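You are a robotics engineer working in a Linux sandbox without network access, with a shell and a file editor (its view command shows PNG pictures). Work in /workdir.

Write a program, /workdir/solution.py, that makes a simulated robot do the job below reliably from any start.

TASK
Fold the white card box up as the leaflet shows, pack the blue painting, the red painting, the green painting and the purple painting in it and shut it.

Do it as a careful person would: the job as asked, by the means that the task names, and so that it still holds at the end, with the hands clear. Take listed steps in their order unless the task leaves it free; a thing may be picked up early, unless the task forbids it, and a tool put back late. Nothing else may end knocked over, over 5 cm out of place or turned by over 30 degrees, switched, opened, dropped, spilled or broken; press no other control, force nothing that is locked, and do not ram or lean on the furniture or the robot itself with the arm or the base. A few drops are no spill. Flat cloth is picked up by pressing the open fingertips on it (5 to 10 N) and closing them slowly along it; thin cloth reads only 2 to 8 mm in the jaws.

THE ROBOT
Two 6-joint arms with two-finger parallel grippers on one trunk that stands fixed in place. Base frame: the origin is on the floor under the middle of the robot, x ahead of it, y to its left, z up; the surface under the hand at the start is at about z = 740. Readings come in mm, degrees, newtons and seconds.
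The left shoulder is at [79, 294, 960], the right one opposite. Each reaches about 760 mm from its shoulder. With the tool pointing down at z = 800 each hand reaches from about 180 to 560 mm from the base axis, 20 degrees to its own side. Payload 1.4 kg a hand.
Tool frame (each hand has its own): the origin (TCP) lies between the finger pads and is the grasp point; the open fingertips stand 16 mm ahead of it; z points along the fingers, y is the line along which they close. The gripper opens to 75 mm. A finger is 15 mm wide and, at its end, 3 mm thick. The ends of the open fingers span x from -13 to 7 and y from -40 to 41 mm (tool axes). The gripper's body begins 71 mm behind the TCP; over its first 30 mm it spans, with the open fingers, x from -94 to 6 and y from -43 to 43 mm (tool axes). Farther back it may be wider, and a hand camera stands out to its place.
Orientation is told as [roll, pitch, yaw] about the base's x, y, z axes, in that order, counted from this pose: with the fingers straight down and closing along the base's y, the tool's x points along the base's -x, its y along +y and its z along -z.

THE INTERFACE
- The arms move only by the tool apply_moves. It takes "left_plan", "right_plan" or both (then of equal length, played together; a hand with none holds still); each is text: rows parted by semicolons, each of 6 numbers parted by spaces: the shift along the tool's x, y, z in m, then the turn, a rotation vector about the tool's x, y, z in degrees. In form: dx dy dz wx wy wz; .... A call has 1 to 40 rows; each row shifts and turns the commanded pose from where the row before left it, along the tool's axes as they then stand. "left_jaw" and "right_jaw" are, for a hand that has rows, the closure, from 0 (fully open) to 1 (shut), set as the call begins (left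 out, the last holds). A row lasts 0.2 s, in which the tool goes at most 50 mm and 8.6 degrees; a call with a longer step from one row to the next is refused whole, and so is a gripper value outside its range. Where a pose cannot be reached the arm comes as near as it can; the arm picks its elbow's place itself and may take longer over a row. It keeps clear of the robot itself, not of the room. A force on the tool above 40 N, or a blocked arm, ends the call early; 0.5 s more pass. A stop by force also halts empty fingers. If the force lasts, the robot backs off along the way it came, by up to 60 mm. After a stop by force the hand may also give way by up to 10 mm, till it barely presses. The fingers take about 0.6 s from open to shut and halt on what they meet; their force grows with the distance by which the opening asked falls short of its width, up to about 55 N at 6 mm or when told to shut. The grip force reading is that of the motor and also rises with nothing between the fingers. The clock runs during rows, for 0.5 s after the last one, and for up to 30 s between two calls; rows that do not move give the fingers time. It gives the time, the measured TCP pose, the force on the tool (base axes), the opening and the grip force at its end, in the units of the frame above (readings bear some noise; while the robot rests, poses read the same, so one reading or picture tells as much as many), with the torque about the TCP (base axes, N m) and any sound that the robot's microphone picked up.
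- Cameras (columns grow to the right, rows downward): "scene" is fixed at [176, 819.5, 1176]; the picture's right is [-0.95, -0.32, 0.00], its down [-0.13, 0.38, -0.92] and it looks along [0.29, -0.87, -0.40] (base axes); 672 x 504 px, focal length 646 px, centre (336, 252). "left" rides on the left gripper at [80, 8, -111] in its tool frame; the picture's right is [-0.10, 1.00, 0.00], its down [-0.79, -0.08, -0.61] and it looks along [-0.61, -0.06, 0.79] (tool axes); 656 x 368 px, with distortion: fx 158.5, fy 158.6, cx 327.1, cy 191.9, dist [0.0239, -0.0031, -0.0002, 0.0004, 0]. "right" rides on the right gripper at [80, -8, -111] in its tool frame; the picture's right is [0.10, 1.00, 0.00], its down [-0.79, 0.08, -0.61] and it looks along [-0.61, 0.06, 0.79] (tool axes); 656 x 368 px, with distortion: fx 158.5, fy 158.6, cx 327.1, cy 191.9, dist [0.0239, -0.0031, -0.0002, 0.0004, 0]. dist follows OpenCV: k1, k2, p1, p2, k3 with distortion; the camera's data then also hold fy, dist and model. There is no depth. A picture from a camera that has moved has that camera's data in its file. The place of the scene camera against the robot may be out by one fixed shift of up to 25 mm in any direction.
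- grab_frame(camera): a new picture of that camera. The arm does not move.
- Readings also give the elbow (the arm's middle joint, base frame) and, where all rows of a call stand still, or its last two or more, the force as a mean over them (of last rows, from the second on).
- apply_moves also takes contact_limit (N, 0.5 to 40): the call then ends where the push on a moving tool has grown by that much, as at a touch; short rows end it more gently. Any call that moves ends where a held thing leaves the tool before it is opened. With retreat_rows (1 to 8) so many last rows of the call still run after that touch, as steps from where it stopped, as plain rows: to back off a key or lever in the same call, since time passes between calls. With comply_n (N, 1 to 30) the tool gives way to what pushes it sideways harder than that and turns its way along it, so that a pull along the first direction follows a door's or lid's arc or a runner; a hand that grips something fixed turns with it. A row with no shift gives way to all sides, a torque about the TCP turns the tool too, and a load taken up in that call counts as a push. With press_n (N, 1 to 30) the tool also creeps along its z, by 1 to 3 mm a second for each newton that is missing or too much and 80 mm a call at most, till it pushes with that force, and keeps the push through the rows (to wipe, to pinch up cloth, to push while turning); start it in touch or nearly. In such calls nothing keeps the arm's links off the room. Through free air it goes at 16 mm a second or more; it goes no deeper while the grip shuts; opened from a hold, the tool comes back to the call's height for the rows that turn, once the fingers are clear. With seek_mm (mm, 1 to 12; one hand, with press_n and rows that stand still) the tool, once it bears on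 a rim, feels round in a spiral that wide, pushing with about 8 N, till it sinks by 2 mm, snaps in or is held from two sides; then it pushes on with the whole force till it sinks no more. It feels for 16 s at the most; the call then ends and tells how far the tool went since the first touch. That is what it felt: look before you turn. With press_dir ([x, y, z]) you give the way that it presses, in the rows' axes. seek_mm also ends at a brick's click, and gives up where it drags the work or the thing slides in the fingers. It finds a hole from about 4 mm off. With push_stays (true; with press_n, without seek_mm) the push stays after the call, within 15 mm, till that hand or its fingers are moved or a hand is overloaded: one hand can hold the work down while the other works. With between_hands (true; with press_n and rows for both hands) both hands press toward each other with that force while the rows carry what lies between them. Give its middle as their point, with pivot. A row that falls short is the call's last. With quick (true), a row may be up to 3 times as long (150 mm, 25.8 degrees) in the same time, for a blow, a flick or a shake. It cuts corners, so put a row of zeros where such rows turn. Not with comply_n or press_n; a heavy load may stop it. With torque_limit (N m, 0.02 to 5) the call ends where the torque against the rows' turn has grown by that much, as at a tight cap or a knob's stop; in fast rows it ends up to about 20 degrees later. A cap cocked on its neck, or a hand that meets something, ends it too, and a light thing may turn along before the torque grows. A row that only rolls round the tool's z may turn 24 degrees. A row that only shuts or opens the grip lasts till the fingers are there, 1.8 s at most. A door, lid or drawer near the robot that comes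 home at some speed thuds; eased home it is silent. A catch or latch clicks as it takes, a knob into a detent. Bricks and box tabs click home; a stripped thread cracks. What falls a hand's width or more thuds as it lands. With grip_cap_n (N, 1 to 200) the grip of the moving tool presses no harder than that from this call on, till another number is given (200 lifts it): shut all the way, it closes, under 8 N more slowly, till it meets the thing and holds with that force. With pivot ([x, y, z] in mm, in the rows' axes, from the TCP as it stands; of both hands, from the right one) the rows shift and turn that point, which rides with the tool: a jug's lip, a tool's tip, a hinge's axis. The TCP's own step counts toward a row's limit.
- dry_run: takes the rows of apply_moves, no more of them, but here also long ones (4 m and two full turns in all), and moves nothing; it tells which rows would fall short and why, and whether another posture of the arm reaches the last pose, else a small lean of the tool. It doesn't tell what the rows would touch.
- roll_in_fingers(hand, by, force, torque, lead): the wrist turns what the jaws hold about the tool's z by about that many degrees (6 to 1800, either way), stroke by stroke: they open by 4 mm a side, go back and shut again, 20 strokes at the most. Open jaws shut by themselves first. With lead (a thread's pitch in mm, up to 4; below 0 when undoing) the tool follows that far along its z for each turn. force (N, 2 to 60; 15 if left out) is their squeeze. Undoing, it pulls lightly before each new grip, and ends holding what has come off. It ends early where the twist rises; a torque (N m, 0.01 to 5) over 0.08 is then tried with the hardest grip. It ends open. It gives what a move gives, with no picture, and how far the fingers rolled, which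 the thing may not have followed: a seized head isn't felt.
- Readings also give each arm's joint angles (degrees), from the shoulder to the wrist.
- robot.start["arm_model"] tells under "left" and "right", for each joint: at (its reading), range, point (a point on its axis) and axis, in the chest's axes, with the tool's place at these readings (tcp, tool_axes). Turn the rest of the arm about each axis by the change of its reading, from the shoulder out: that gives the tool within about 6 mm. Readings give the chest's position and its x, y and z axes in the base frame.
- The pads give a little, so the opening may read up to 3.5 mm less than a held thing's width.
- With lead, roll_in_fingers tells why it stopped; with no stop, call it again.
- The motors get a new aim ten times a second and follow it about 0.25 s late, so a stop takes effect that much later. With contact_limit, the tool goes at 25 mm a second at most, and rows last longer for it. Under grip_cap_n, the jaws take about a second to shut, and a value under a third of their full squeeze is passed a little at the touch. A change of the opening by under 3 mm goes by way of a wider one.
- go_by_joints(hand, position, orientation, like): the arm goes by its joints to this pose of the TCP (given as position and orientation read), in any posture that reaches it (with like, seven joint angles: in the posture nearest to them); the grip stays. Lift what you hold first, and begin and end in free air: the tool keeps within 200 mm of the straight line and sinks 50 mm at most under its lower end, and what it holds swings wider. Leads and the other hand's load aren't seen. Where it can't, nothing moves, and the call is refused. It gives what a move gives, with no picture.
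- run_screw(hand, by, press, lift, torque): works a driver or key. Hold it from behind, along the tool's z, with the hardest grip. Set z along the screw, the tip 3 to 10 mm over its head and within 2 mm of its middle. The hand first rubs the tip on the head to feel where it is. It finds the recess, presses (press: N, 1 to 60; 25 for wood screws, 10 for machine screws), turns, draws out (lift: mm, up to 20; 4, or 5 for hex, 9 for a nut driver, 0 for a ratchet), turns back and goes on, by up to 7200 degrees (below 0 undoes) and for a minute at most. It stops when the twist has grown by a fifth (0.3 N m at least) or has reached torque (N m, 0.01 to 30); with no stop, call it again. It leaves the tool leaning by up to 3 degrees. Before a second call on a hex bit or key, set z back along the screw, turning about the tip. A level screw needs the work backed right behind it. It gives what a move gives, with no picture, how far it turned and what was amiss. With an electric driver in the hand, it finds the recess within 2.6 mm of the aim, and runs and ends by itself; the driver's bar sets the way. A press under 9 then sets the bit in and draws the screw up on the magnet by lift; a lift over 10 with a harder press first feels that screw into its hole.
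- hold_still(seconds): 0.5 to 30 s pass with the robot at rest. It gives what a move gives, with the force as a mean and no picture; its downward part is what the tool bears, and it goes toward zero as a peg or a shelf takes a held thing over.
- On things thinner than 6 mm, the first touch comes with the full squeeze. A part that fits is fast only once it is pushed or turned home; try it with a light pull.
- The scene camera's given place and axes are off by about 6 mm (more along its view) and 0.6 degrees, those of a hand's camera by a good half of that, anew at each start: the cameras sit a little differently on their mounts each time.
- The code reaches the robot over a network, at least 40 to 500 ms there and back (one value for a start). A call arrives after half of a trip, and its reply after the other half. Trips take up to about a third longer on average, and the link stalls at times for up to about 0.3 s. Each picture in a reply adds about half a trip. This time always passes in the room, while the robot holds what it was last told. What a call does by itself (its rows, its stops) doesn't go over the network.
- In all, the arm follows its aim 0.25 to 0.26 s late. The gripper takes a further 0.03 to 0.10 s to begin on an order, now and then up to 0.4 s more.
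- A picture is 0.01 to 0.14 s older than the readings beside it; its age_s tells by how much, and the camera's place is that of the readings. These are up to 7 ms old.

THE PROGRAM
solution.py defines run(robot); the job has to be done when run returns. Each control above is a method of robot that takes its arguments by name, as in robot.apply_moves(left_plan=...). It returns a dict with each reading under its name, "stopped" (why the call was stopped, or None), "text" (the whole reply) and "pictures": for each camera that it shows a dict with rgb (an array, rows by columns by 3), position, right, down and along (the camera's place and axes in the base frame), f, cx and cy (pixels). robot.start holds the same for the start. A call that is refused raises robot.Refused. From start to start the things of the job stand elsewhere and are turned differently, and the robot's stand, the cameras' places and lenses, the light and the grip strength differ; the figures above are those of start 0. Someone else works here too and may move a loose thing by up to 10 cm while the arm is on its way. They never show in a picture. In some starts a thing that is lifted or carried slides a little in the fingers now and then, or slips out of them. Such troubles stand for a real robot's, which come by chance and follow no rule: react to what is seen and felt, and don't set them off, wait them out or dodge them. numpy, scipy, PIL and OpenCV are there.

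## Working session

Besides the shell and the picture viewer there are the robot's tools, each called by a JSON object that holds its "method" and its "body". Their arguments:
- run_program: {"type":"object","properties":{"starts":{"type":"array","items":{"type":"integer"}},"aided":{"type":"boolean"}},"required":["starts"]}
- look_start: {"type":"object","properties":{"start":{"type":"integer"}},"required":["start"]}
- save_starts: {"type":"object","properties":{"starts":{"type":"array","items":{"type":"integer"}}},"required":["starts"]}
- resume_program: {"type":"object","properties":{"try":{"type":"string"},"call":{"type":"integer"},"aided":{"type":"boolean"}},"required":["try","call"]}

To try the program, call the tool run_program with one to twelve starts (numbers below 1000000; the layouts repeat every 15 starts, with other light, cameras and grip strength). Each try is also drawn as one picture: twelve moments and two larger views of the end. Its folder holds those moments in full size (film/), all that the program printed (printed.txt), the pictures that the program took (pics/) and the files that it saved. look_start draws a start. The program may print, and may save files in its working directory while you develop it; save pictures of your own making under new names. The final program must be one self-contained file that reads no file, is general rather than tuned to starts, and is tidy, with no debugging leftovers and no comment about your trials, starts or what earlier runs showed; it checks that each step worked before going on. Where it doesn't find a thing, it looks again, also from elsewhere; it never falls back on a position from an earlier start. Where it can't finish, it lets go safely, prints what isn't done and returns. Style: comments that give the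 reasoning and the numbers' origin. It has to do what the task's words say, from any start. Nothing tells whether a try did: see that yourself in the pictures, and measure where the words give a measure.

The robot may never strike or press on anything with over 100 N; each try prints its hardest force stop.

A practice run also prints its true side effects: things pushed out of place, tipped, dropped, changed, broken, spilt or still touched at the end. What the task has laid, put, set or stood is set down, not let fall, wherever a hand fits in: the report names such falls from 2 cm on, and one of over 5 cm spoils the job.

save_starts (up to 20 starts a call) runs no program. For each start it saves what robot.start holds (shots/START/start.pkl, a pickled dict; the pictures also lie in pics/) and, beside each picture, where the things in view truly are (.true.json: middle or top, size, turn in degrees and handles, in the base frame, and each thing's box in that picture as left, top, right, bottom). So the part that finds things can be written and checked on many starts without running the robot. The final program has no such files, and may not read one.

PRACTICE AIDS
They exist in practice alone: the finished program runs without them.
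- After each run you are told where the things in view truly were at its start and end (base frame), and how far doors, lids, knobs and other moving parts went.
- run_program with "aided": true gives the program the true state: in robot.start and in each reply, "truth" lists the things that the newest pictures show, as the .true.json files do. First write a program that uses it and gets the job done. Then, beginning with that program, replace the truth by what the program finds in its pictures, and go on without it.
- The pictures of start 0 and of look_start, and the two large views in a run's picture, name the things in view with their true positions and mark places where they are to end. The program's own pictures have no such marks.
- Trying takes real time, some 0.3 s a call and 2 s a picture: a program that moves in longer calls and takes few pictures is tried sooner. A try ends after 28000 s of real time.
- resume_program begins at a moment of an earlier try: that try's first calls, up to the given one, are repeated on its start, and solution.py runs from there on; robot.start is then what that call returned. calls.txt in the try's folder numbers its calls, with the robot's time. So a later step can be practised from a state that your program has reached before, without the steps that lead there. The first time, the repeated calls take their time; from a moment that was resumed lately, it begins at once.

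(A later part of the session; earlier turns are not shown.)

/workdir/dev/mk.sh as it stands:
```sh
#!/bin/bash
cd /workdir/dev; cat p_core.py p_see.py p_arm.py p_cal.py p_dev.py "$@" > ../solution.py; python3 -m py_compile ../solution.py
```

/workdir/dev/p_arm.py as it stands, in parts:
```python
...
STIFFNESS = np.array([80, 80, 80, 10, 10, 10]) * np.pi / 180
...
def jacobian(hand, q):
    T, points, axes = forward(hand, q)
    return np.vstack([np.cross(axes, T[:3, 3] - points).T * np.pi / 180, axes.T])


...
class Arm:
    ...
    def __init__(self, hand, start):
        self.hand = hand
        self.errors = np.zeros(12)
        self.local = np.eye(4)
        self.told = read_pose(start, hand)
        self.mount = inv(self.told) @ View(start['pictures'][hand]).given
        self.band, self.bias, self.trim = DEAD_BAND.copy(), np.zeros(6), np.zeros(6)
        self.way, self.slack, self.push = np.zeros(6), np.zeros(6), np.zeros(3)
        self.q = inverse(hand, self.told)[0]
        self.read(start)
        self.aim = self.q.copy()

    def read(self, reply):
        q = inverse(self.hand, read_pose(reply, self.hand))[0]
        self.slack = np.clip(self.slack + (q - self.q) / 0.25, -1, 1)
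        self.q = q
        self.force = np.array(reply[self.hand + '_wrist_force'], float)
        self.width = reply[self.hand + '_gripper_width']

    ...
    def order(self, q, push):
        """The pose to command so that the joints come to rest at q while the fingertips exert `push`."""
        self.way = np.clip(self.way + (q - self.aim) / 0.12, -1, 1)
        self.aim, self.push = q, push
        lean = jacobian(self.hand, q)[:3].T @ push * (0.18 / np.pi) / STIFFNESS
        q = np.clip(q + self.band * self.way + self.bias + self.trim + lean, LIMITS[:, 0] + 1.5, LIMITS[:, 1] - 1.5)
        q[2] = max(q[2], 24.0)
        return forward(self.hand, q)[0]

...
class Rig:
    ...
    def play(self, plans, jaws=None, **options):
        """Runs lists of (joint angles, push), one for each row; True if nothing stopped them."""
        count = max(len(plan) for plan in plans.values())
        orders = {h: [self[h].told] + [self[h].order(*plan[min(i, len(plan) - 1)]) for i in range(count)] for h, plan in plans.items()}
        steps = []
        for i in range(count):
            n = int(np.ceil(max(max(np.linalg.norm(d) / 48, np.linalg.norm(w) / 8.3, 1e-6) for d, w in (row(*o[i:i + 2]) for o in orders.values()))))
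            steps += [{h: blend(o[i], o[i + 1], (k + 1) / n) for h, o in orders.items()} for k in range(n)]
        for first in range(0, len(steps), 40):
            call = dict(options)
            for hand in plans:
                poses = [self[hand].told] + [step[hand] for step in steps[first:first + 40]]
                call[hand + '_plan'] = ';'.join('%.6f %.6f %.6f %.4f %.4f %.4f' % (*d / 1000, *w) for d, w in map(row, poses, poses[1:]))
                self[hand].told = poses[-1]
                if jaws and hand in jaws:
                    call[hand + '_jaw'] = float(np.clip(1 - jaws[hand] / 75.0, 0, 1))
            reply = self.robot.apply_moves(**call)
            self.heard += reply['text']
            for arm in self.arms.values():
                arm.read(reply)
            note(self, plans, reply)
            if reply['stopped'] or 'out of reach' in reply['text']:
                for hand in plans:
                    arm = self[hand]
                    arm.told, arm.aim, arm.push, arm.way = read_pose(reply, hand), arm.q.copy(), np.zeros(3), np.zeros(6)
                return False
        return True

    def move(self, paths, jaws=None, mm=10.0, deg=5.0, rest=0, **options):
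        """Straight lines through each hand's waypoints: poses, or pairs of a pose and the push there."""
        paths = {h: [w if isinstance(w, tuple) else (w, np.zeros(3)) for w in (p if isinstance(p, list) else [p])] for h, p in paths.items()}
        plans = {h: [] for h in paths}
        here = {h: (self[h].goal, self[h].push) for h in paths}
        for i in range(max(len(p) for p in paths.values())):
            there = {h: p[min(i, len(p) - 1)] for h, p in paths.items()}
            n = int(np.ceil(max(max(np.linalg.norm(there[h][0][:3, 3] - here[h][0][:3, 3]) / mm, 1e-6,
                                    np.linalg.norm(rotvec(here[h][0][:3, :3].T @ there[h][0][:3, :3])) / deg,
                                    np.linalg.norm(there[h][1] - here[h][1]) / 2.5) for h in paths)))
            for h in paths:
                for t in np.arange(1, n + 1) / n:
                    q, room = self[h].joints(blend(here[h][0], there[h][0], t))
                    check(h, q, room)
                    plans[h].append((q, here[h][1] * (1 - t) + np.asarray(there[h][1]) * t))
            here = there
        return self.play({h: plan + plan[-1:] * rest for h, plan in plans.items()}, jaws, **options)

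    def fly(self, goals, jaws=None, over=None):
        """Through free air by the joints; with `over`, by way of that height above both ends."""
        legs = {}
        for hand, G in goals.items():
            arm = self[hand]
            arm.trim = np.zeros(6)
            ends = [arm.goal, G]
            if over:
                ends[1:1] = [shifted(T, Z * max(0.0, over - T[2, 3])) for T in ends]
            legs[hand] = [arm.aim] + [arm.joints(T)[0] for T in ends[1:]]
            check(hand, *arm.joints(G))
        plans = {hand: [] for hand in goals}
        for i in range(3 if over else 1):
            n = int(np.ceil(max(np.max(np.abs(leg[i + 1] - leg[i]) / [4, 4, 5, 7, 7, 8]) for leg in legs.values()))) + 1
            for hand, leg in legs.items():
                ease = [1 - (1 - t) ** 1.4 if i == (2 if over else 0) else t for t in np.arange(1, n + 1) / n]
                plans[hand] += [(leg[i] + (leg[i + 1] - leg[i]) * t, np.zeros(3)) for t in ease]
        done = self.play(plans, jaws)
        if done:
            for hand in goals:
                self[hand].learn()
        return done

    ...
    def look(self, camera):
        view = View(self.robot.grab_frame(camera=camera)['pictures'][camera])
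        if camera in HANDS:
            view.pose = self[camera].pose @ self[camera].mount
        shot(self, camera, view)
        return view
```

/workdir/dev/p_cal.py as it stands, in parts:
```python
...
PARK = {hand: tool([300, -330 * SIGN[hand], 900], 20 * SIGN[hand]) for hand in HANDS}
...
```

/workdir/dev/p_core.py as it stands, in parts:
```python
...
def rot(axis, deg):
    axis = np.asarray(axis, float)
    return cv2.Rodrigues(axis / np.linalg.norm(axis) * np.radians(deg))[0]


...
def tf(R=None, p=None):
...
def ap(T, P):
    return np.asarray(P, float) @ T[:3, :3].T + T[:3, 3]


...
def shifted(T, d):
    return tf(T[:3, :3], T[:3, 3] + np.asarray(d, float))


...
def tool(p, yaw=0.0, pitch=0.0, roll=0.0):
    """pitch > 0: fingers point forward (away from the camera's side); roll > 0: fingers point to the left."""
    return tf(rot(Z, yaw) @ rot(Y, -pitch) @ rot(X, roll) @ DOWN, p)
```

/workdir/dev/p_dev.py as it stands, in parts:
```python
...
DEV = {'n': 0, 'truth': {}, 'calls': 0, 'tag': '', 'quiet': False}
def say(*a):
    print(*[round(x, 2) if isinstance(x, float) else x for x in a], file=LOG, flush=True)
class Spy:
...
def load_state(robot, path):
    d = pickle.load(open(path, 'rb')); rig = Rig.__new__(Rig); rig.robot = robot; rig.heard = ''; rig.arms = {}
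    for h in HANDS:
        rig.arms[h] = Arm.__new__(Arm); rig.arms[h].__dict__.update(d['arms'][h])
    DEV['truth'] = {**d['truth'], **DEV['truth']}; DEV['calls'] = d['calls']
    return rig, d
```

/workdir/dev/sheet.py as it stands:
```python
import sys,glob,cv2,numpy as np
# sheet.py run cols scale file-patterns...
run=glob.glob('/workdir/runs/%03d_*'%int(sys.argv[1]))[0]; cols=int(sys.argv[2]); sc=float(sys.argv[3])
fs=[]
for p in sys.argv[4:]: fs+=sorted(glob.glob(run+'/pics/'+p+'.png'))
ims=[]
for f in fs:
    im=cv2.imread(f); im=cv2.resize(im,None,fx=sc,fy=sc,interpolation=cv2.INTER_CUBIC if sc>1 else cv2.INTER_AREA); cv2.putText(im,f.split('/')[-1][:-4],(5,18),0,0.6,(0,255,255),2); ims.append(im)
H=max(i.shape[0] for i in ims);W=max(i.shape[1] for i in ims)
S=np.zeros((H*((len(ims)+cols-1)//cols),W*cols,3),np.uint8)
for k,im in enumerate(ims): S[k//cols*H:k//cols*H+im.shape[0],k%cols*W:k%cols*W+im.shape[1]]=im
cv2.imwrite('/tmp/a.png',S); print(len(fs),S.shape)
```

```bash
cd /workdir/dev; cat p_dev.py e4.py; ls ../runs/007_start13/pics | tail -30
```

```text
import pickle, os
np.set_printoptions(precision=1, suppress=True, linewidth=250)
LOG = open('log.txt', 'w')
DEV = {'n': 0, 'truth': {}, 'calls': 0, 'tag': '', 'quiet': False}
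def say(*a):
    print(*[round(x, 2) if isinstance(x, float) else x for x in a], file=LOG, flush=True)
class Spy:
    def __init__(s, robot):
        s.r = robot; s.start = robot.start; s.Refused = robot.Refused; s.keep(robot.start)
    def keep(s, r):
        for t in r.get('truth', []) or []: DEV['truth'][t['name'].replace('white card box ', '')] = t
        DEV['fresh'] = [t['name'].replace('white card box ', '') for t in r.get('truth', []) or []]
        if 'left_position' in r: DEV['last'] = {k: v for k, v in r.items() if k not in ('pictures', 'truth')}
    def __getattr__(s, k):
        def f(**kw):
            r = getattr(s.r, k)(**kw); DEV['calls'] += 1; s.keep(r)
            if k == 'grab_frame': DEV['pic'] = r['pictures'][kw['camera']]
            return r
        return f
TRUE_NAME = {'front wall': 'front', 'wall top': 'top', 'inner wall': 'inner', 'back wall': 'back', 'lid': 'lid', 'lid flap': 'flap'}
for _s, _t in (('left', 'L'), ('right', 'R')):
    TRUE_NAME.update({_s + ' side': 'side' + _t, _s + ' front ear': 'ear' + _t, _s + ' back ear': 'heel' + _t, _s + ' lid wing': 'wing' + _t})
def true_angles():
    return {TRUE_NAME[k]: t['now'] for k, t in DEV['truth'].items() if 'now' in t and k in TRUE_NAME}
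def true_box():
    b = DEV['truth']['white card box']; return tf(rot(Z, b['yaw']), [*b['centre'][:2], TABLE])
def truth_line():
    if 'white card box' not in DEV['truth']: return ''
    b = DEV['truth']['white card box']; fresh = [TRUE_NAME.get(k) for k in DEV['fresh']]
    return ' '.join('%s%s=%.0f' % (k, '' if k in fresh else '?', v) for k, v in true_angles().items() if abs(v) > 1.5) + ' box(%.0f %.0f %.0f y%.0f t%.0f)' % (*b['centre'], b['yaw'], b['tilt'])
def note(rig, plans, reply):
    extra = [l for l in reply['text'].split('\n') if not l.startswith(('time_s', 'left_', 'right_', 'left joints', 'right joints', 'chest'))]
    if not DEV['quiet']:
        Bi = inv(DEV['job'].B if 'job' in DEV and DEV['job'].B is not None else DEV.get('B', np.eye(4)))
        say('#%d' % DEV['calls'], DEV['tag'], *['%s%s e%s F%s w%.0f' % (h[0], ap(Bi, rig[h].pose[:3, 3]), Bi[:3, :3] @ (rig[h].pose[:3, 3] - rig[h].goal[:3, 3]), np.round(Bi[:3, :3] @ rig[h].force).astype(int), rig[h].width) for h in plans], truth_line())
    if extra: say('   TEXT #%d' % DEV['calls'], extra)
def check(hand, q, room):
    if room < 0 and DEV.get('warned') != DEV['calls']:
        DEV['warned'] = DEV['calls']; say('   REACH', hand, q, room)
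def shot(rig, camera, view):
    job = DEV.get('job')
    pickle.dump(dict(pic=DEV['pic'], cam=camera, pose=view.pose, tag=DEV['tag'], truth=dict(DEV['truth']), ang=true_angles(), fresh=[TRUE_NAME.get(k) for k in DEV['fresh']],
                     B=job.B if job else DEV.get('B'), est=dict(job.angles) if job else None, tips={h: rig[h].pose for h in HANDS}, widths={h: rig[h].width for h in HANDS}), open('snap_%03d.pkl' % DEV['calls'], 'wb'))
    if not DEV['quiet']: say('#%d look' % DEV['calls'], camera, truth_line())
def save_state(rig, name, **more):
    pickle.dump(dict(arms={h: rig[h].__dict__ for h in HANDS}, truth=DEV['truth'], calls=DEV['calls'], **more), open('state_%s.pkl' % name, 'wb'))
    say('== STATE', name, 'after call', DEV['calls'])
def load_state(robot, path):
    d = pickle.load(open(path, 'rb')); rig = Rig.__new__(Rig); rig.robot = robot; rig.heard = ''; rig.arms = {}
    for h in HANDS:
        rig.arms[h] = Arm.__new__(Arm); rig.arms[h].__dict__.update(d['arms'][h])
    DEV['truth'] = {**d['truth'], **DEV['truth']}; DEV['calls'] = d['calls']
    return rig, d

def run(robot):
    robot=Spy(robot); rig=Rig(robot)
    B=find_blank([View(p) for p in robot.start['pictures'].values()])
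    DEV['quiet']=True
    B=calibrate(rig,B); DEV['B']=B; DEV['quiet']=False
    rig.fly(PARK)
    save_state(rig,'cal',B=B)
    W=B@tf(rot(Z,90))
    def at(p,yaw=0,pitch=0,roll=0,off=(0,0,0)):
        T=tf(W[:3,:3]@tool(p,yaw,pitch,roll)[:3,:3],ap(B,p)); return T@tf(None,-np.array(off,float))
    L,R='left','right'
    DEV['tag']='hold'
    rig.fly({L:at([-40,0,25],-80,15),R:at([150,0,25],0,0,20,(0,-15,0))},{L:40,R:30},over=830); rig.settle(L,R)
    rig.move({L:at([-40,0,10],-80,15)},mm=5); 
    rig.move({L:(at([-40,0,3],-80,15),-8*Z)},mm=3,rest=1); rig.look(L)
    DEV['tag']='down'
    S=lambda x,z:at([x,0,z],0,0,20,(0,-15,0))
    rig.move({R:S(143,8)},mm=5); rig.settle(R)
    rig.move({R:(S(143,0),-0.7*Z)},mm=3,rest=1); rig.look(R); rig.look(L)
    bx=B[:3,0]
    DEV['tag']='in'
    rig.move({R:(S(134.6,0),-0.7*Z-0.5*bx)},mm=3,rest=1)
    rig.move({R:(S(134.6,0),-0.3*Z-2*bx)},mm=3,rest=1)
    DEV['tag']='lift'
    for th in [5,10,20,30,40]:
        c,s=np.cos(np.radians(th)),np.sin(np.radians(th))
        rig.move({R:(S(91.5+43*c,43*s),0.5*Z-2*bx)},mm=3,rest=1)
    rig.look('scene'); rig.look(L)
    for x in [115,105,95,85,75]:
        rig.move({R:S(x,24)},mm=4,rest=1)
    rig.look('scene'); rig.look(L)
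    DEV['tag']='back'
    for x in [85,95,110]:
        rig.move({R:S(x,24)},mm=4,rest=1)
    rig.move({R:S(110,70)}); robot.hold_still(seconds=5); rig.look(L); rig.look('scene')
025_right.json
025_right.png
028_right.json
028_right.png
030_right.json
030_right.png
033_right.json
033_right.png
035_right.json
035_right.png
038_right.json
038_right.png
049_left.json
049_left.png
056_right.json
056_right.png
057_left.json
057_left.png
066_scene.json
066_scene.png
067_left.json
067_left.png
074_scene.json
074_scene.png
075_left.json
075_left.png
083_left.json
083_left.png
084_scene.json
084_scene.png
```

```bash
cd /workdir; python3 dev/sheet.py 7 2 1.3 056_right 057_left 067_left 066_scene; ls runs/007_start13 runs/007_start13/film
```

```text
4 (1310, 1748, 3)
runs/007_start13:
calls.txt
film
film.png
log.txt
pics
printed.txt
snap_003.pkl
snap_005.pkl
snap_007.pkl
snap_009.pkl
snap_011.pkl
snap_013.pkl
snap_015.pkl
snap_018.pkl
snap_020.pkl
snap_022.pkl
snap_024.pkl
snap_026.pkl
snap_028.pkl
snap_030.pkl
snap_039.pkl
snap_045.pkl
snap_046.pkl
snap_054.pkl
snap_055.pkl
snap_061.pkl
snap_062.pkl
snap_068.pkl
snap_069.pkl
solution.py
state_cal.pkl

runs/007_start13/film:
00_0s.png
01_12s.png
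02_17s.png
03_32s.png
04_45s.png
05_61s.png
06_67s.png
07_78s.png
08_88s.png
09_96s.png
10_102s.png
11_102s.png
```

View /tmp/a.png

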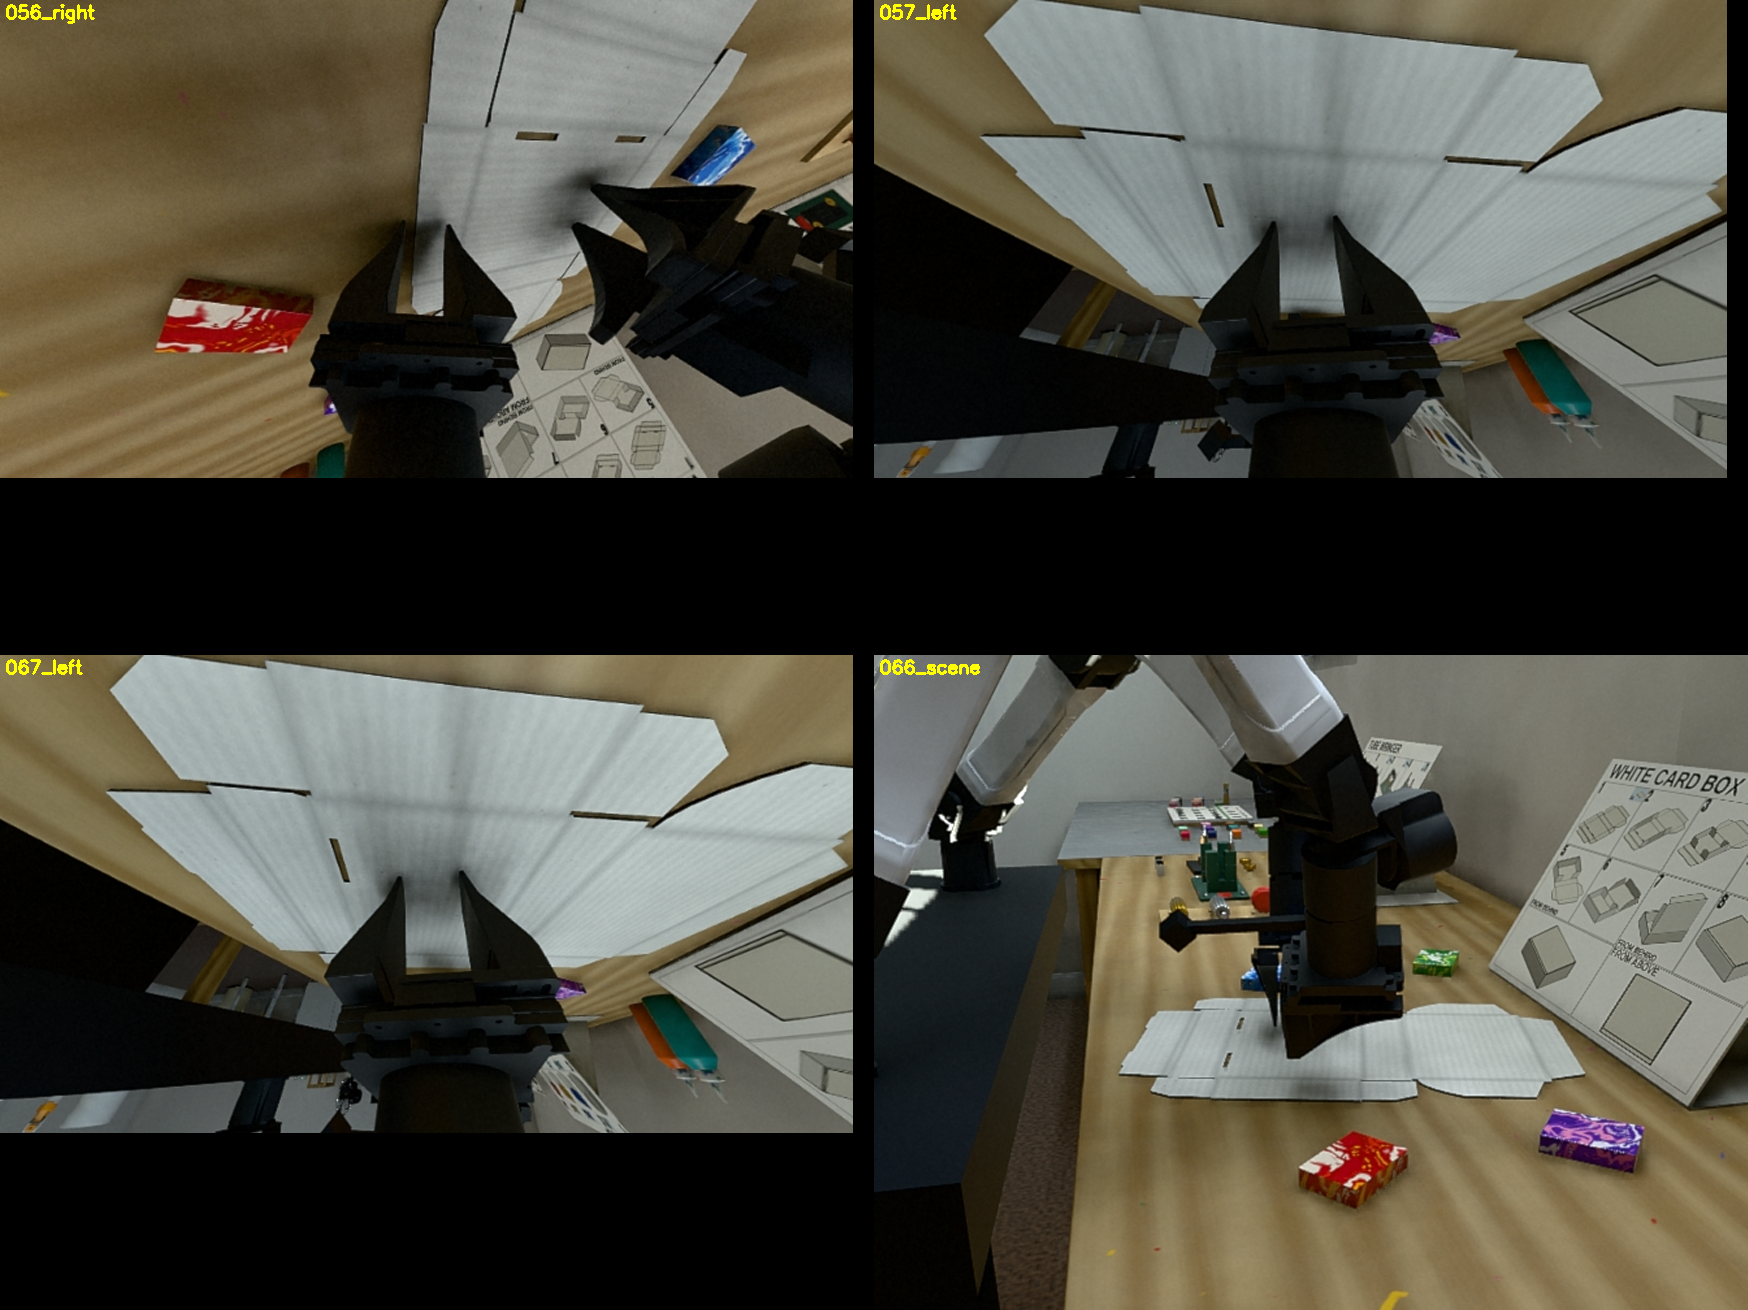

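```bash
cd /workdir/dev; cat > e5.py <<'EOF'

def run(robot):
    robot=Spy(robot); rig,d=load_state(robot,'/workdir/runs/007_start13/state_cal.pkl'); B=d['B']; DEV['B']=B
    W=B@tf(rot(Z,90))
    def at(p,yaw=0,pitch=0,roll=0,off=(0,0,0)):
        T=tf(W[:3,:3]@tool(p,yaw,pitch,roll)[:3,:3],ap(B,p)); return T@tf(None,-np.array(off,float))
    L,R='left','right'
    DEV['tag']='hold'
    rig.fly({L:at([-40,0,25],-80,15),R:at([150,0,25],0,0,20,(0,-15,0))},{L:40,R:30},over=830)
    rig.move({L:at([-40,0,10],-80,15)},mm=5); 
    rig.move({L:(at([-40,0,4.5],-80,15),-15*Z)},mm=3,rest=1); rig.look('scene')
    say(DEV['truth']['right side'])
    bx=B[:3,0]
    for roll,N in [(5,3),(5,6),(20,6),(35,6),(0,10)]:
        DEV['tag']='r%d N%d'%(roll,N)
        S=lambda x,z:at([x,0,z],0,0,roll,(0,-15,0))
        z0=3*np.sin(np.radians(roll))
        rig.move({R:[S(142,20),S(142,6)]},mm=8)
        rig.move({R:(S(142,z0),-3*Z)},mm=3,rest=1)
        rig.move({R:(S(134.6,z0),-2*Z-N*bx)},mm=3,rest=1)
        for th in [0,3,6,10,15]:
            c,s=np.cos(np.radians(th)),np.sin(np.radians(th))
            rig.move({R:(S(91.5+43*c,z0+43*s),(0.5 if th else 0)*Z-N*bx)},mm=3,rest=1)
            say('     side',DEV['truth']['right side']['now'],'right side' in DEV['fresh'])
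        rig.look('scene'); say('     side',DEV['truth']['right side']['now'])
        rig.move({R:S(142,20)},mm=8,rest=1); say('     side',DEV['truth']['right side']['now'])
EOF
./mk.sh e5.py
```

```text
(no output)
```

{"method": "resume_program", "body": {"try": "007_start13", "call": 31, "aided": true}}

```text
start 13: the program ran to its end; ended at 124 s after 54 calls; force stops 0; side effects: art box is still touched; picture: runs/008_start13/film.png
truly, at the start (base frame, mm): white card box middle [405.0, -11.0, 741.0], turned -105.0 degrees; blue painting middle [413.0, 195.0, 748.0], turned -118.0 degrees; white card box inside top [407.0, -11.0, 743.0], turned -105.0 degrees; red painting middle [397.0, -276.0, 748.0], turned 41.0 degrees; green painting middle [638.0, 208.0, 748.0], turned 61.0 degrees; purple painting middle [588.0, -276.0, 748.0], turned 140.0 degrees; white card box left front ear middle [345.0, 122.0, 741.0], turned to -0.0 degrees (shut 90.0, open 0.0); white card box wall top middle [294.0, 19.0, 741.0], turned to -0.0 degrees (shut 90.0, open 0.0); white card box inner wall middle [270.0, 25.0, 741.0], turned to 0.0 degrees (shut 90.0, open 0.0); white card box front wall middle [318.0, 12.0, 741.0], turned to -0.0 degrees (shut 90.0, open 0.0); white card box left side middle [435.0, 98.0, 741.0], turned to 0.0 degrees (shut 90.0, open 0.0); white card box right front ear middle [287.0, -96.0, 741.0], turned to -0.0 degrees (shut 90.0, open 0.0); white card box right side middle [376.0, -120.0, 741.0], turned to 0.0 degrees (shut 90.0, open 0.0); white card box left back ear middle [522.0, 75.0, 741.0], turned to 0.0 degrees (shut 90.0, open 0.0); white card box right back ear middle [463.0, -143.0, 741.0],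 turned to 0.0 degrees (shut 90.0, open 0.0); white card box back wall middle [493.0, -34.0, 741.0], turned to -0.0 degrees (shut 90.0, open 0.0)
truly, at the end (base frame, mm): white card box middle [407.0, -5.0, 741.0], turned -105.0 degrees; blue painting middle [413.0, 195.0, 748.0], turned -118.0 degrees; white card box inside top [409.0, -6.0, 743.0], turned -105.0 degrees; red painting middle [397.0, -276.0, 748.0], turned 41.0 degrees; green painting middle [638.0, 208.0, 748.0], turned 61.0 degrees; purple painting middle [588.0, -276.0, 748.0], turned 140.0 degrees; white card box right side middle [378.0, -115.0, 741.0], turned to 0.0 degrees (shut 90.0, open 0.0); white card box left side middle [436.0, 104.0, 742.0], turned to 0.1 degrees (shut 90.0, open 0.0); white card box front wall middle [319.0, 18.0, 741.0], turned to 0.0 degrees (shut 90.0, open 0.0); white card box right front ear middle [289.0, -91.0, 742.0], turned to 0.0 degrees (shut 90.0, open 0.0); white card box right back ear middle [466.0, -137.0, 742.0], turned to 0.3 degrees (shut 90.0, open 0.0); white card box back wall middle [495.0, -28.0, 741.0], turned to 0.1 degrees (shut 90.0, open 0.0); white card box left front ear middle [346.0, 128.0, 742.0], turned to 0.0 degrees (shut 90.0, open 0.0); white card box left back ear middle [523.0, 81.0, 742.0], turned to 0.1 degrees (shut 90.0, open 0.0); white card box wall top middle [295.0, 24.0, 742.0], turned to -0.0 degrees (shut 90.0, open 0.0); white card box inner wall middle [272.0, 30.0, 742.0], turned to -0.0 degrees (shut 90.0, open 0.0)
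truly, parts that move: white card box left front ear turns from 90 (shut) to 0 (open) degrees: -0 at the start, -0 to -0 on the way, 0 at the end; white card box wall top turns from 90 (shut) to 0 (open) degrees: -0 at the start, -0 to -0 on the way, -0 at the end; white card box inner wall turns from 90 (shut) to 0 (open) degrees: 0 at the start, 0 to 0 on the way, -0 at the end; white card box front wall turns from 90 (shut) to 0 (open) degrees: -0 at the start, -0 to -0 on the way, 0 at the end; white card box left side turns from 90 (shut) to 0 (open) degrees: 0 at the start, 0 to 0.1 on the way, 0.1 at the end; white card box right front ear turns from 90 (shut) to 0 (open) degrees: -0 at the start, -0 to 0.1 on the way, 0 at the end; white card box right side turns from 90 (shut) to 0 (open) degrees: 0 at the start, 0 to 8.7 on the way, 0 at the end; white card box left back ear turns from 90 (shut) to 0 (open) degrees: 0 at the start, 0 to 0.1 on the way, 0.1 at the end
```

```bash
cd /workdir; cut -c1-150 runs/008_start13/log.txt
```

```text
#32 hold l[-40.2  -1.2  25.1] e[ 1.3 -1.7 -0.4] F[ 0 -1  0] w40 r[137.7   1.8  30.5] e[0.3 0.8 0.1] F[0 0 0] w30  box(405 -11 741 y-105 t0)
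#33 hold l[-39.8  -2.1  10.1] e[ 0.3 -2.   0.2] F[0 0 0] w40  box(405 -11 741 y-105 t0)
#34 hold l[-40.7  -6.3   2.7] e[-0.6 -6.2 -1.8] F[ 0 -2 16] w40  box(405 -11 741 y-105 t0)
#35 look scene  box(405 -11 741 y-105 t0)
{'name': 'white card box right side', 'centre': [376.0, -120.0, 741.0], 'moves': 'turns', 'axis': [-0.97, 0.26, 0.0], 'pivot': [382.0, -99.0, 741.0], 
#36 r5 N3 r[126.7  -0.8   7.2] e[-0.2 -0.5 -0.1] F[0 0 1] w30  box(405 -11 741 y-105 t0)
#37 r5 N3 r[128.1  -1.1   2.6] e[ 0.9 -1.   1. ] F[ 1 -1  5] w30  box(405 -11 741 y-105 t0)
#38 r5 N3 r[118.1   0.8   3. ] e[-1.7  1.   1.6] F[ 3 -2  3] w30  box(405 -11 741 y-105 t0)
#39 r5 N3 r[117.9   1.    3.4] e[-1.8  1.1  1.9] F[ 4 -2  0] w30  box(405 -11 741 y-105 t0)
     side 0.6 True
#40 r5 N3 r[117.4   1.2   4.8] e[-2.3  1.5  1.4] F[ 4  0 -1] w30 sideR=2 box(405 -11 741 y-105 t0)
     side 2.2 True
#41 r5 N3 r[117.4   1.2   5.2] e[-2.   1.3 -0.8] F[ 2  0 -2] w30 sideR=3 box(405 -11 741 y-105 t0)
     side 2.7 True
#42 r5 N3 r[117.4   1.    6.9] e[-1.6  1.1 -2.1] F[ 3  1 -2] w30 sideR=5 box(405 -11 741 y-105 t0)
     side 4.7 True
#43 r5 N3 r[102.5   5.9  18.5] e[-15.6   6.    5.8] F[ 0  0 -1] w30  box(405 -11 741 y-105 t0)
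     side 0.9 True
#44 look scene  box(405 -11 741 y-105 t0)
     side 0.9
#45 r5 N3 r[125.8  -1.7  20.4] e[-0.1 -0.8 -1. ] F[-2  1 -1] w30  box(405 -11 741 y-105 t0)
     side 0.9
#46 r5 N6 r[127.1  -0.4   6.9] e[-0.1 -0.3 -0.8] F[-1  1  1] w30  box(405 -11 741 y-105 t0)
#47 r5 N6 r[128.5  -1.1   2.5] e[ 1.3 -1.   0.9] F[ 2 -2  5] w30  box(405 -11 741 y-105 t0)
#48 r5 N6 r[116.9   2.3   3.3] e[-3.9  1.5  1.9] F[ 6 -2  1] w30  box(406 -11 741 y-105 t0)
#49 r5 N6 r[116.1   2.4   3.8] e[-3.5  2.6  2.3] F[ 7 -1  1] w31  box(406 -11 741 y-105 t0)
     side 0.8 True
#50 r5 N6 r[116.    2.6   4.3] e[-3.7  2.9  0.9] F[ 6  0 -2] w31  box(406 -11 741 y-105 t0)
     side 0.9 True
#51 r5 N6 r[115.8   2.6   5.7] e[-3.6  2.7 -0.3] F[ 4  0 -2] w31 sideR=3 box(406 -11 741 y-105 t0)
     side 2.9 True
#52 r5 N6 r[115.8   2.4   8.4] e[-3.2  2.5 -0.6] F[ 6  1 -2] w31 sideR=6 box(406 -11 741 y-105 t0)
     side 6.4 True
#53 r5 N6 r[115.5   2.4  10.1] e[-2.7  2.5 -2.6] F[ 5  0 -4] w31 sideR=9 box(406 -11 741 y-105 t0)
     side 8.7 True
#54 look scene sideR=9 box(406 -11 741 y-105 t0)
     side 8.7
#55 r5 N6 r[125.5  -2.4  20.7] e[-0.4 -1.5 -0.7] F[-1  1 -1] w30  box(406 -11 741 y-105 t0)
     side 0.1
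#56 r20 N6 r[128.7   0.1  11.3] e[ 0.5  0.1 -0.1] F[-1  0  2] w30  box(406 -11 741 y-105 t0)
#57 r20 N6 r[130.   -1.6   7.3] e[ 1.9 -1.5  1.1] F[ 1 -1  7] w30  box(406 -11 741 y-105 t0)
#58 r20 N6 r[98.8  7.8 15. ] e[-22.8   7.2   8.9] F[ 1 -2  1] w30  box(406 -10 741 y-105 t0)
#59 r20 N6 r[93.6  7.9 17.5] e[-26.8   7.9  11.3] F[-1  0  0] w30  box(406 -10 741 y-105 t0)
     side 0.0 True
#60 r20 N6 r[90.9 10.2 23.4] e[-29.5  10.4  15.4] F[ 0  2 -1] w30  box(406 -10 741 y-105 t0)
     side 0.0 True
#61 r20 N6 r[90.5 10.4 24.9] e[-29.8  10.5  14.3] F[ 0  0 -2] w30  box(406 -10 741 y-105 t0)
     side 0.0 True
#62 r20 N6 r[90.3 10.3 28.4] e[-29.6  10.4  14.8] F[ 0  0 -1] w30  box(406 -10 741 y-105 t0)
     side 0.0 True
#63 r20 N6 r[89.1 10.4 31.8] e[-29.9  10.5  14.6] F[ 1  0 -1] w30  box(406 -10 741 y-105 t0)
     side 0.0 True
#64 look scene  box(406 -10 741 y-105 t0)
     side 0.0
#65 r20 N6 r[126.3  -2.1  25.1] e[-0.5 -1.3 -0. ] F[-1  0 -1] w30  box(406 -10 741 y-105 t0)
     side 0.0
#66 r35 N6 r[131.1  -0.6  13.5] e[ 1.3 -0.6 -1.4] F[0 0 0] w30  box(406 -10 741 y-105 t0)
#67 r35 N6 r[131.9  -1.5  11.3] e[ 2.1 -1.5  1. ] F[1 0 7] w30  box(406 -10 741 y-105 t0)
#68 r35 N6 r[120.4   3.5  12.1] e[-3.   2.9  1.8] F[ 6 -2  4] w30  box(406 -10 741 y-105 t0)
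#69 r35 N6 r[119.9   3.5  12.4] e[-2.3  3.6  2.1] F[ 7 -1  1] w30  box(406 -10 741 y-105 t0)
     side 0.0 True
#70 r35 N6 r[101.8   7.4  26.8] e[-20.4   7.5  14.6] F[0 2 0] w30  box(406 -10 741 y-105 t0)
     side 0.0 True
#71 r35 N6 r[100.6   8.2  29.7] e[-21.4   8.3  14.9] F[ 0  0 -1] w30  box(406 -10 741 y-105 t0)
     side 0.0 True
#72 r35 N6 r[100.1   8.8  31.9] e[-21.5   8.9  14.1] F[ 0  0 -2] w30  box(406 -10 741 y-105 t0)
     side 0.0 True
#73 r35 N6 r[99.6  8.7 35.3] e[-21.2   8.8  13.9] F[ 0  0 -2] w30  box(406 -10 741 y-105 t0)
     side 0.0 True
#74 look scene  box(406 -10 741 y-105 t0)
     side 0.0
#75 r35 N6 r[127.3  -1.8  29.9] e[-1.3 -1.1  1.3] F[-1  1  0] w30  box(406 -10 741 y-105 t0)
     side 0.0
#76 r0 N10 r[127.2   0.1   7.2] e[-0.8 -0.7  0.8] F[1 0 1] w30  box(406 -10 741 y-105 t0)
#77 r0 N10 r[127.7  -0.3   3.8] e[ 0.6 -0.2  3.8] F[ 1 -1  7] w30  box(406 -10 741 y-105 t0)
#78 r0 N10 r[110.4   2.3   4.2] e[-9.3  2.4  4.4] F[10 -2  2] w31  box(407 -7 741 y-105 t0)
#79 r0 N10 r[110.2   2.2   4.4] e[-9.4  2.3  4.4] F[ 9 -2  1] w31  box(407 -6 741 y-105 t0)
     side 0.0 True
#80 r0 N10 r[109.3   3.    5.2] e[-10.4   3.2   3.3] F[ 8 -1  0] w31  box(407 -5 741 y-105 t0)
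     side 0.3 True
#81 r0 N10 r[58.4 13.4 21. ] e[-60.9  13.5  16.6] F[ 0  0 -1] w30  box(407 -5 741 y-105 t0)
     side 0.0 True
#82 r0 N10 r[54.7 16.7 23.7] e[-64.3  16.8  16.3] F[ 0 -1 -1] w30  box(407 -5 741 y-105 t0)
     side 0.0 True
#83 r0 N10 r[53.4 18.1 27.2] e[-64.7  18.1  16.1] F[-1  1 -1] w30  box(407 -5 741 y-105 t0)
     side 0.0 True
#84 look scene  box(407 -5 741 y-105 t0)
     side 0.0
#85 r0 N10 r[127.3  -1.3  19.6] e[ 1.6 -0.4 -0.5] F[-1  2  0] w30  box(407 -5 741 y-105 t0)
     side 0.0
```

```bash
cd /workdir/dev; python3 - <<'EOF'
import re
s=open('p_arm.py').read()
s=s.replace("self.way, self.slack, self.push = np.zeros(6), np.zeros(6), np.zeros(3)","self.way, self.slack, self.push = np.zeros(6), np.zeros(6), np.zeros(6)")
s=s.replace("lean = jacobian(self.hand, q)[:3].T @ push * (0.18 / np.pi) / STIFFNESS","J = jacobian(self.hand, q)\n        lean = (J[:3].T @ push[:3] * (0.18 / np.pi) + J[3:].T @ push[3:] / 1000) / STIFFNESS")
s=s.replace("arm.q.copy(), np.zeros(3), np.zeros(6)","arm.q.copy(), np.zeros(6), np.zeros(6)")
s=s.replace("[w if isinstance(w, tuple) else (w, np.zeros(3)) for w","[(w[0], np.r_[w[1], 0, 0, 0][:6]) if isinstance(w, tuple) else (w, np.zeros(6)) for w")
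s=s.replace("np.linalg.norm(there[h][1] - here[h][1]) / 2.5","np.linalg.norm(there[h][1][:3] - here[h][1][:3]) / 2.5")
s=s.replace("* t, np.zeros(3)) for t in ease]","* t, np.zeros(6)) for t in ease]")
open('p_arm.py','w').write(s)
s=open('p_dev.py').read()
s=s.replace("rig.arms[h].__dict__.update(d['arms'][h])","rig.arms[h].__dict__.update(d['arms'][h]); rig.arms[h].push = np.r_[rig.arms[h].push, 0, 0, 0][:6]")
s=s.replace("'%s%s e%s F%s w%.0f' %","'%s%s e%s F%s w%.1f' %")
open('p_dev.py','w').write(s)
EOF
cat > e6.py <<'EOF'

def run(robot):
    robot=Spy(robot); rig,d=load_state(robot,'/workdir/runs/007_start13/state_cal.pkl'); B=d['B']; DEV['B']=B
    W=B@tf(rot(Z,90))
    def at(p,yaw=0,pitch=0,roll=0,off=(0,0,0)):
        T=tf(W[:3,:3]@tool(p,yaw,pitch,roll)[:3,:3],ap(B,p)); return T@tf(None,-np.array(off,float))
    L,R='left','right'
    bx=B[:3,0]
    for hand,s,xi,P,cap in [(R,1,84,15,8),(L,-1,68,18,10)]:
        DEV['tag']='pinch'
        def span(xo,zo,dz=0,P=0,Fo=0):
            w=np.hypot(xo-xi,zo-3); roll=-s*np.degrees(np.arctan2(zo-3,xo-xi))
            T=at([s*(xi+xo)/2,0,(3+zo)/2+dz],0,0,roll)
            Fi=-P*Z; Fo=Fo*Z
            M=np.cross(ap(B,[s*xi,0,3])-T[:3,3],Fi)+np.cross(ap(B,[s*xo,0,zo])-T[:3,3],Fo)
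            return (T,np.r_[Fi+Fo,M])
        rig.fly({hand:span(141,0,25)[0]},{hand:141-xi},over=830)
        rig.move({hand:span(141,0,6)},mm=5)
        rig.move({hand:span(141,0,0,P,-3)},mm=3,rest=1); rig.look('scene')
        rig.move({hand:span(134.6,0,0,P,-2)},{hand:0},mm=3,rest=6,grip_cap_n=cap)
        for th in [0,5,10,15,20,30,40,50,60,70]:
            c,sn=np.cos(np.radians(th)),np.sin(np.radians(th))
            rig.move({hand:span(91.5+43*c+1.5*sn,1.5+43*sn-1.5*c,0,P,2 if th else 0)},mm=3,deg=3,rest=1)
            say('     th',th,'grip',DEV['last'][hand+'_finger_force'],'torque',DEV['last'][hand+'_torque'])
        rig.look('scene'); rig.look(hand)
        rig.move({hand:rig[hand].goal},{hand:75},rest=3,grip_cap_n=200)
        rig.move({hand:shifted(rig[hand].goal,60*Z)},rest=1)
        rig.fly({hand:PARK[hand]}); rig.look('scene')
EOF
./mk.sh e6.py
```

```text
(no output)
```

{"method": "resume_program", "body": {"try": "007_start13", "call": 31, "aided": true}}

```text
start 13: the program ran to its end; ended at 120 s after 42 calls; force stops 3, the hardest at 46 N; side effects: none; picture: runs/009_start13/film.png
truly, at the start (base frame, mm): white card box middle [405.0, -11.0, 741.0], turned -105.0 degrees; blue painting middle [413.0, 195.0, 748.0], turned -118.0 degrees; white card box inside top [407.0, -11.0, 743.0], turned -105.0 degrees; red painting middle [397.0, -276.0, 748.0], turned 41.0 degrees; green painting middle [638.0, 208.0, 748.0], turned 61.0 degrees; purple painting middle [588.0, -276.0, 748.0], turned 140.0 degrees; white card box left front ear middle [345.0, 122.0, 741.0], turned to -0.0 degrees (shut 90.0, open 0.0); white card box wall top middle [294.0, 19.0, 741.0], turned to -0.0 degrees (shut 90.0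, open 0.0); white card box inner wall middle [270.0, 25.0, 741.0], turned to 0.0 degrees (shut 90.0, open 0.0); white card box front wall middle [318.0, 12.0, 741.0], turned to -0.0 degrees (shut 90.0, open 0.0); white card box left side middle [435.0, 98.0, 741.0], turned to 0.0 degrees (shut 90.0, open 0.0); white card box right front ear middle [287.0, -96.0, 741.0], turned to -0.0 degrees (shut 90.0, open 0.0); white card box right side middle [376.0, -120.0, 741.0], turned to 0.0 degrees (shut 90.0, open 0.0); white card box left back ear middle [522.0, 75.0, 741.0], turned to 0.0 degrees (shut 90.0, open 0.0); white card box right back ear middle [463.0, -143.0, 741.0], turned to 0.0 degrees (shut 90.0, open 0.0); white card box back wall middle [493.0, -34.0, 741.0], turned to -0.0 degrees (shut 90.0, open 0.0)
truly, at the end (base frame, mm): white card box middle [426.0, 6.0, 742.0], turned -103.0 degrees; blue painting middle [414.0, 204.0, 748.0], turned -111.0 degrees; white card box inside top [428.0, 6.0, 743.0], turned -103.0 degrees; red painting middle [397.0, -276.0, 748.0], turned 41.0 degrees; green painting middle [638.0, 208.0, 748.0], turned 61.0 degrees; purple painting middle [588.0, -276.0, 748.0], turned 140.0 degrees; white card box left front ear middle [362.0, 138.0, 742.0], turned to 0.4 degrees (shut 90.0, open 0.0); gold roller middle [326.0, 529.0, 761.0], turned 37.0 degrees; white card box right front ear middle [309.0, -82.0, 742.0], turned to 0.4 degrees (shut 90.0, open 0.0); silver roller middle [391.0, 540.0, 761.0], turned 8.0 degrees; white card box right side middle [399.0, -104.0, 742.0], turned to 0.2 degrees (shut 90.0, open 0.0); roller rest middle [396.0, 540.0, 746.0], turned -90.0 degrees; hand wheel middle [464.0, 540.0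, 769.0], turned 180.0 degrees; white card box right back ear middle [487.0, -124.0, 742.0], turned to 0.6 degrees (shut 90.0, open 0.0); white card box left side middle [452.0, 117.0, 742.0], turned to 0.6 degrees (shut 90.0, open 0.0); yellow divider middle [323.0, -625.0, 785.0], turned -90.0 degrees
truly, parts that move: white card box left front ear turns from 90 (shut) to 0 (open) degrees: -0 at the start, -0 to 0.4 on the way, 0.4 at the end; white card box wall top turns from 90 (shut) to 0 (open) degrees: -0 at the start, -0.1 to -0 on the way, -0.1 at the end; white card box inner wall turns from 90 (shut) to 0 (open) degrees: 0 at the start, 0 to 0 on the way, -0 at the end; white card box front wall turns from 90 (shut) to 0 (open) degrees: -0 at the start, -0 to 0.4 on the way, 0.3 at the end; white card box left side turns from 90 (shut) to 0 (open) degrees: 0 at the start, -0.1 to 0.6 on the way, 0.6 at the end; white card box right front ear turns from 90 (shut) to 0 (open) degrees: -0 at the start, -0 to 0.5 on the way, 0.4 at the end; white card box right side turns from 90 (shut) to 0 (open) degrees: 0 at the start, 0 to 1 on the way, 0.2 at the end; white card box left back ear turns from 90 (shut) to 0 (open) degrees: 0 at the start, 0 to 0.8 on the way, 0.8 at the end
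```

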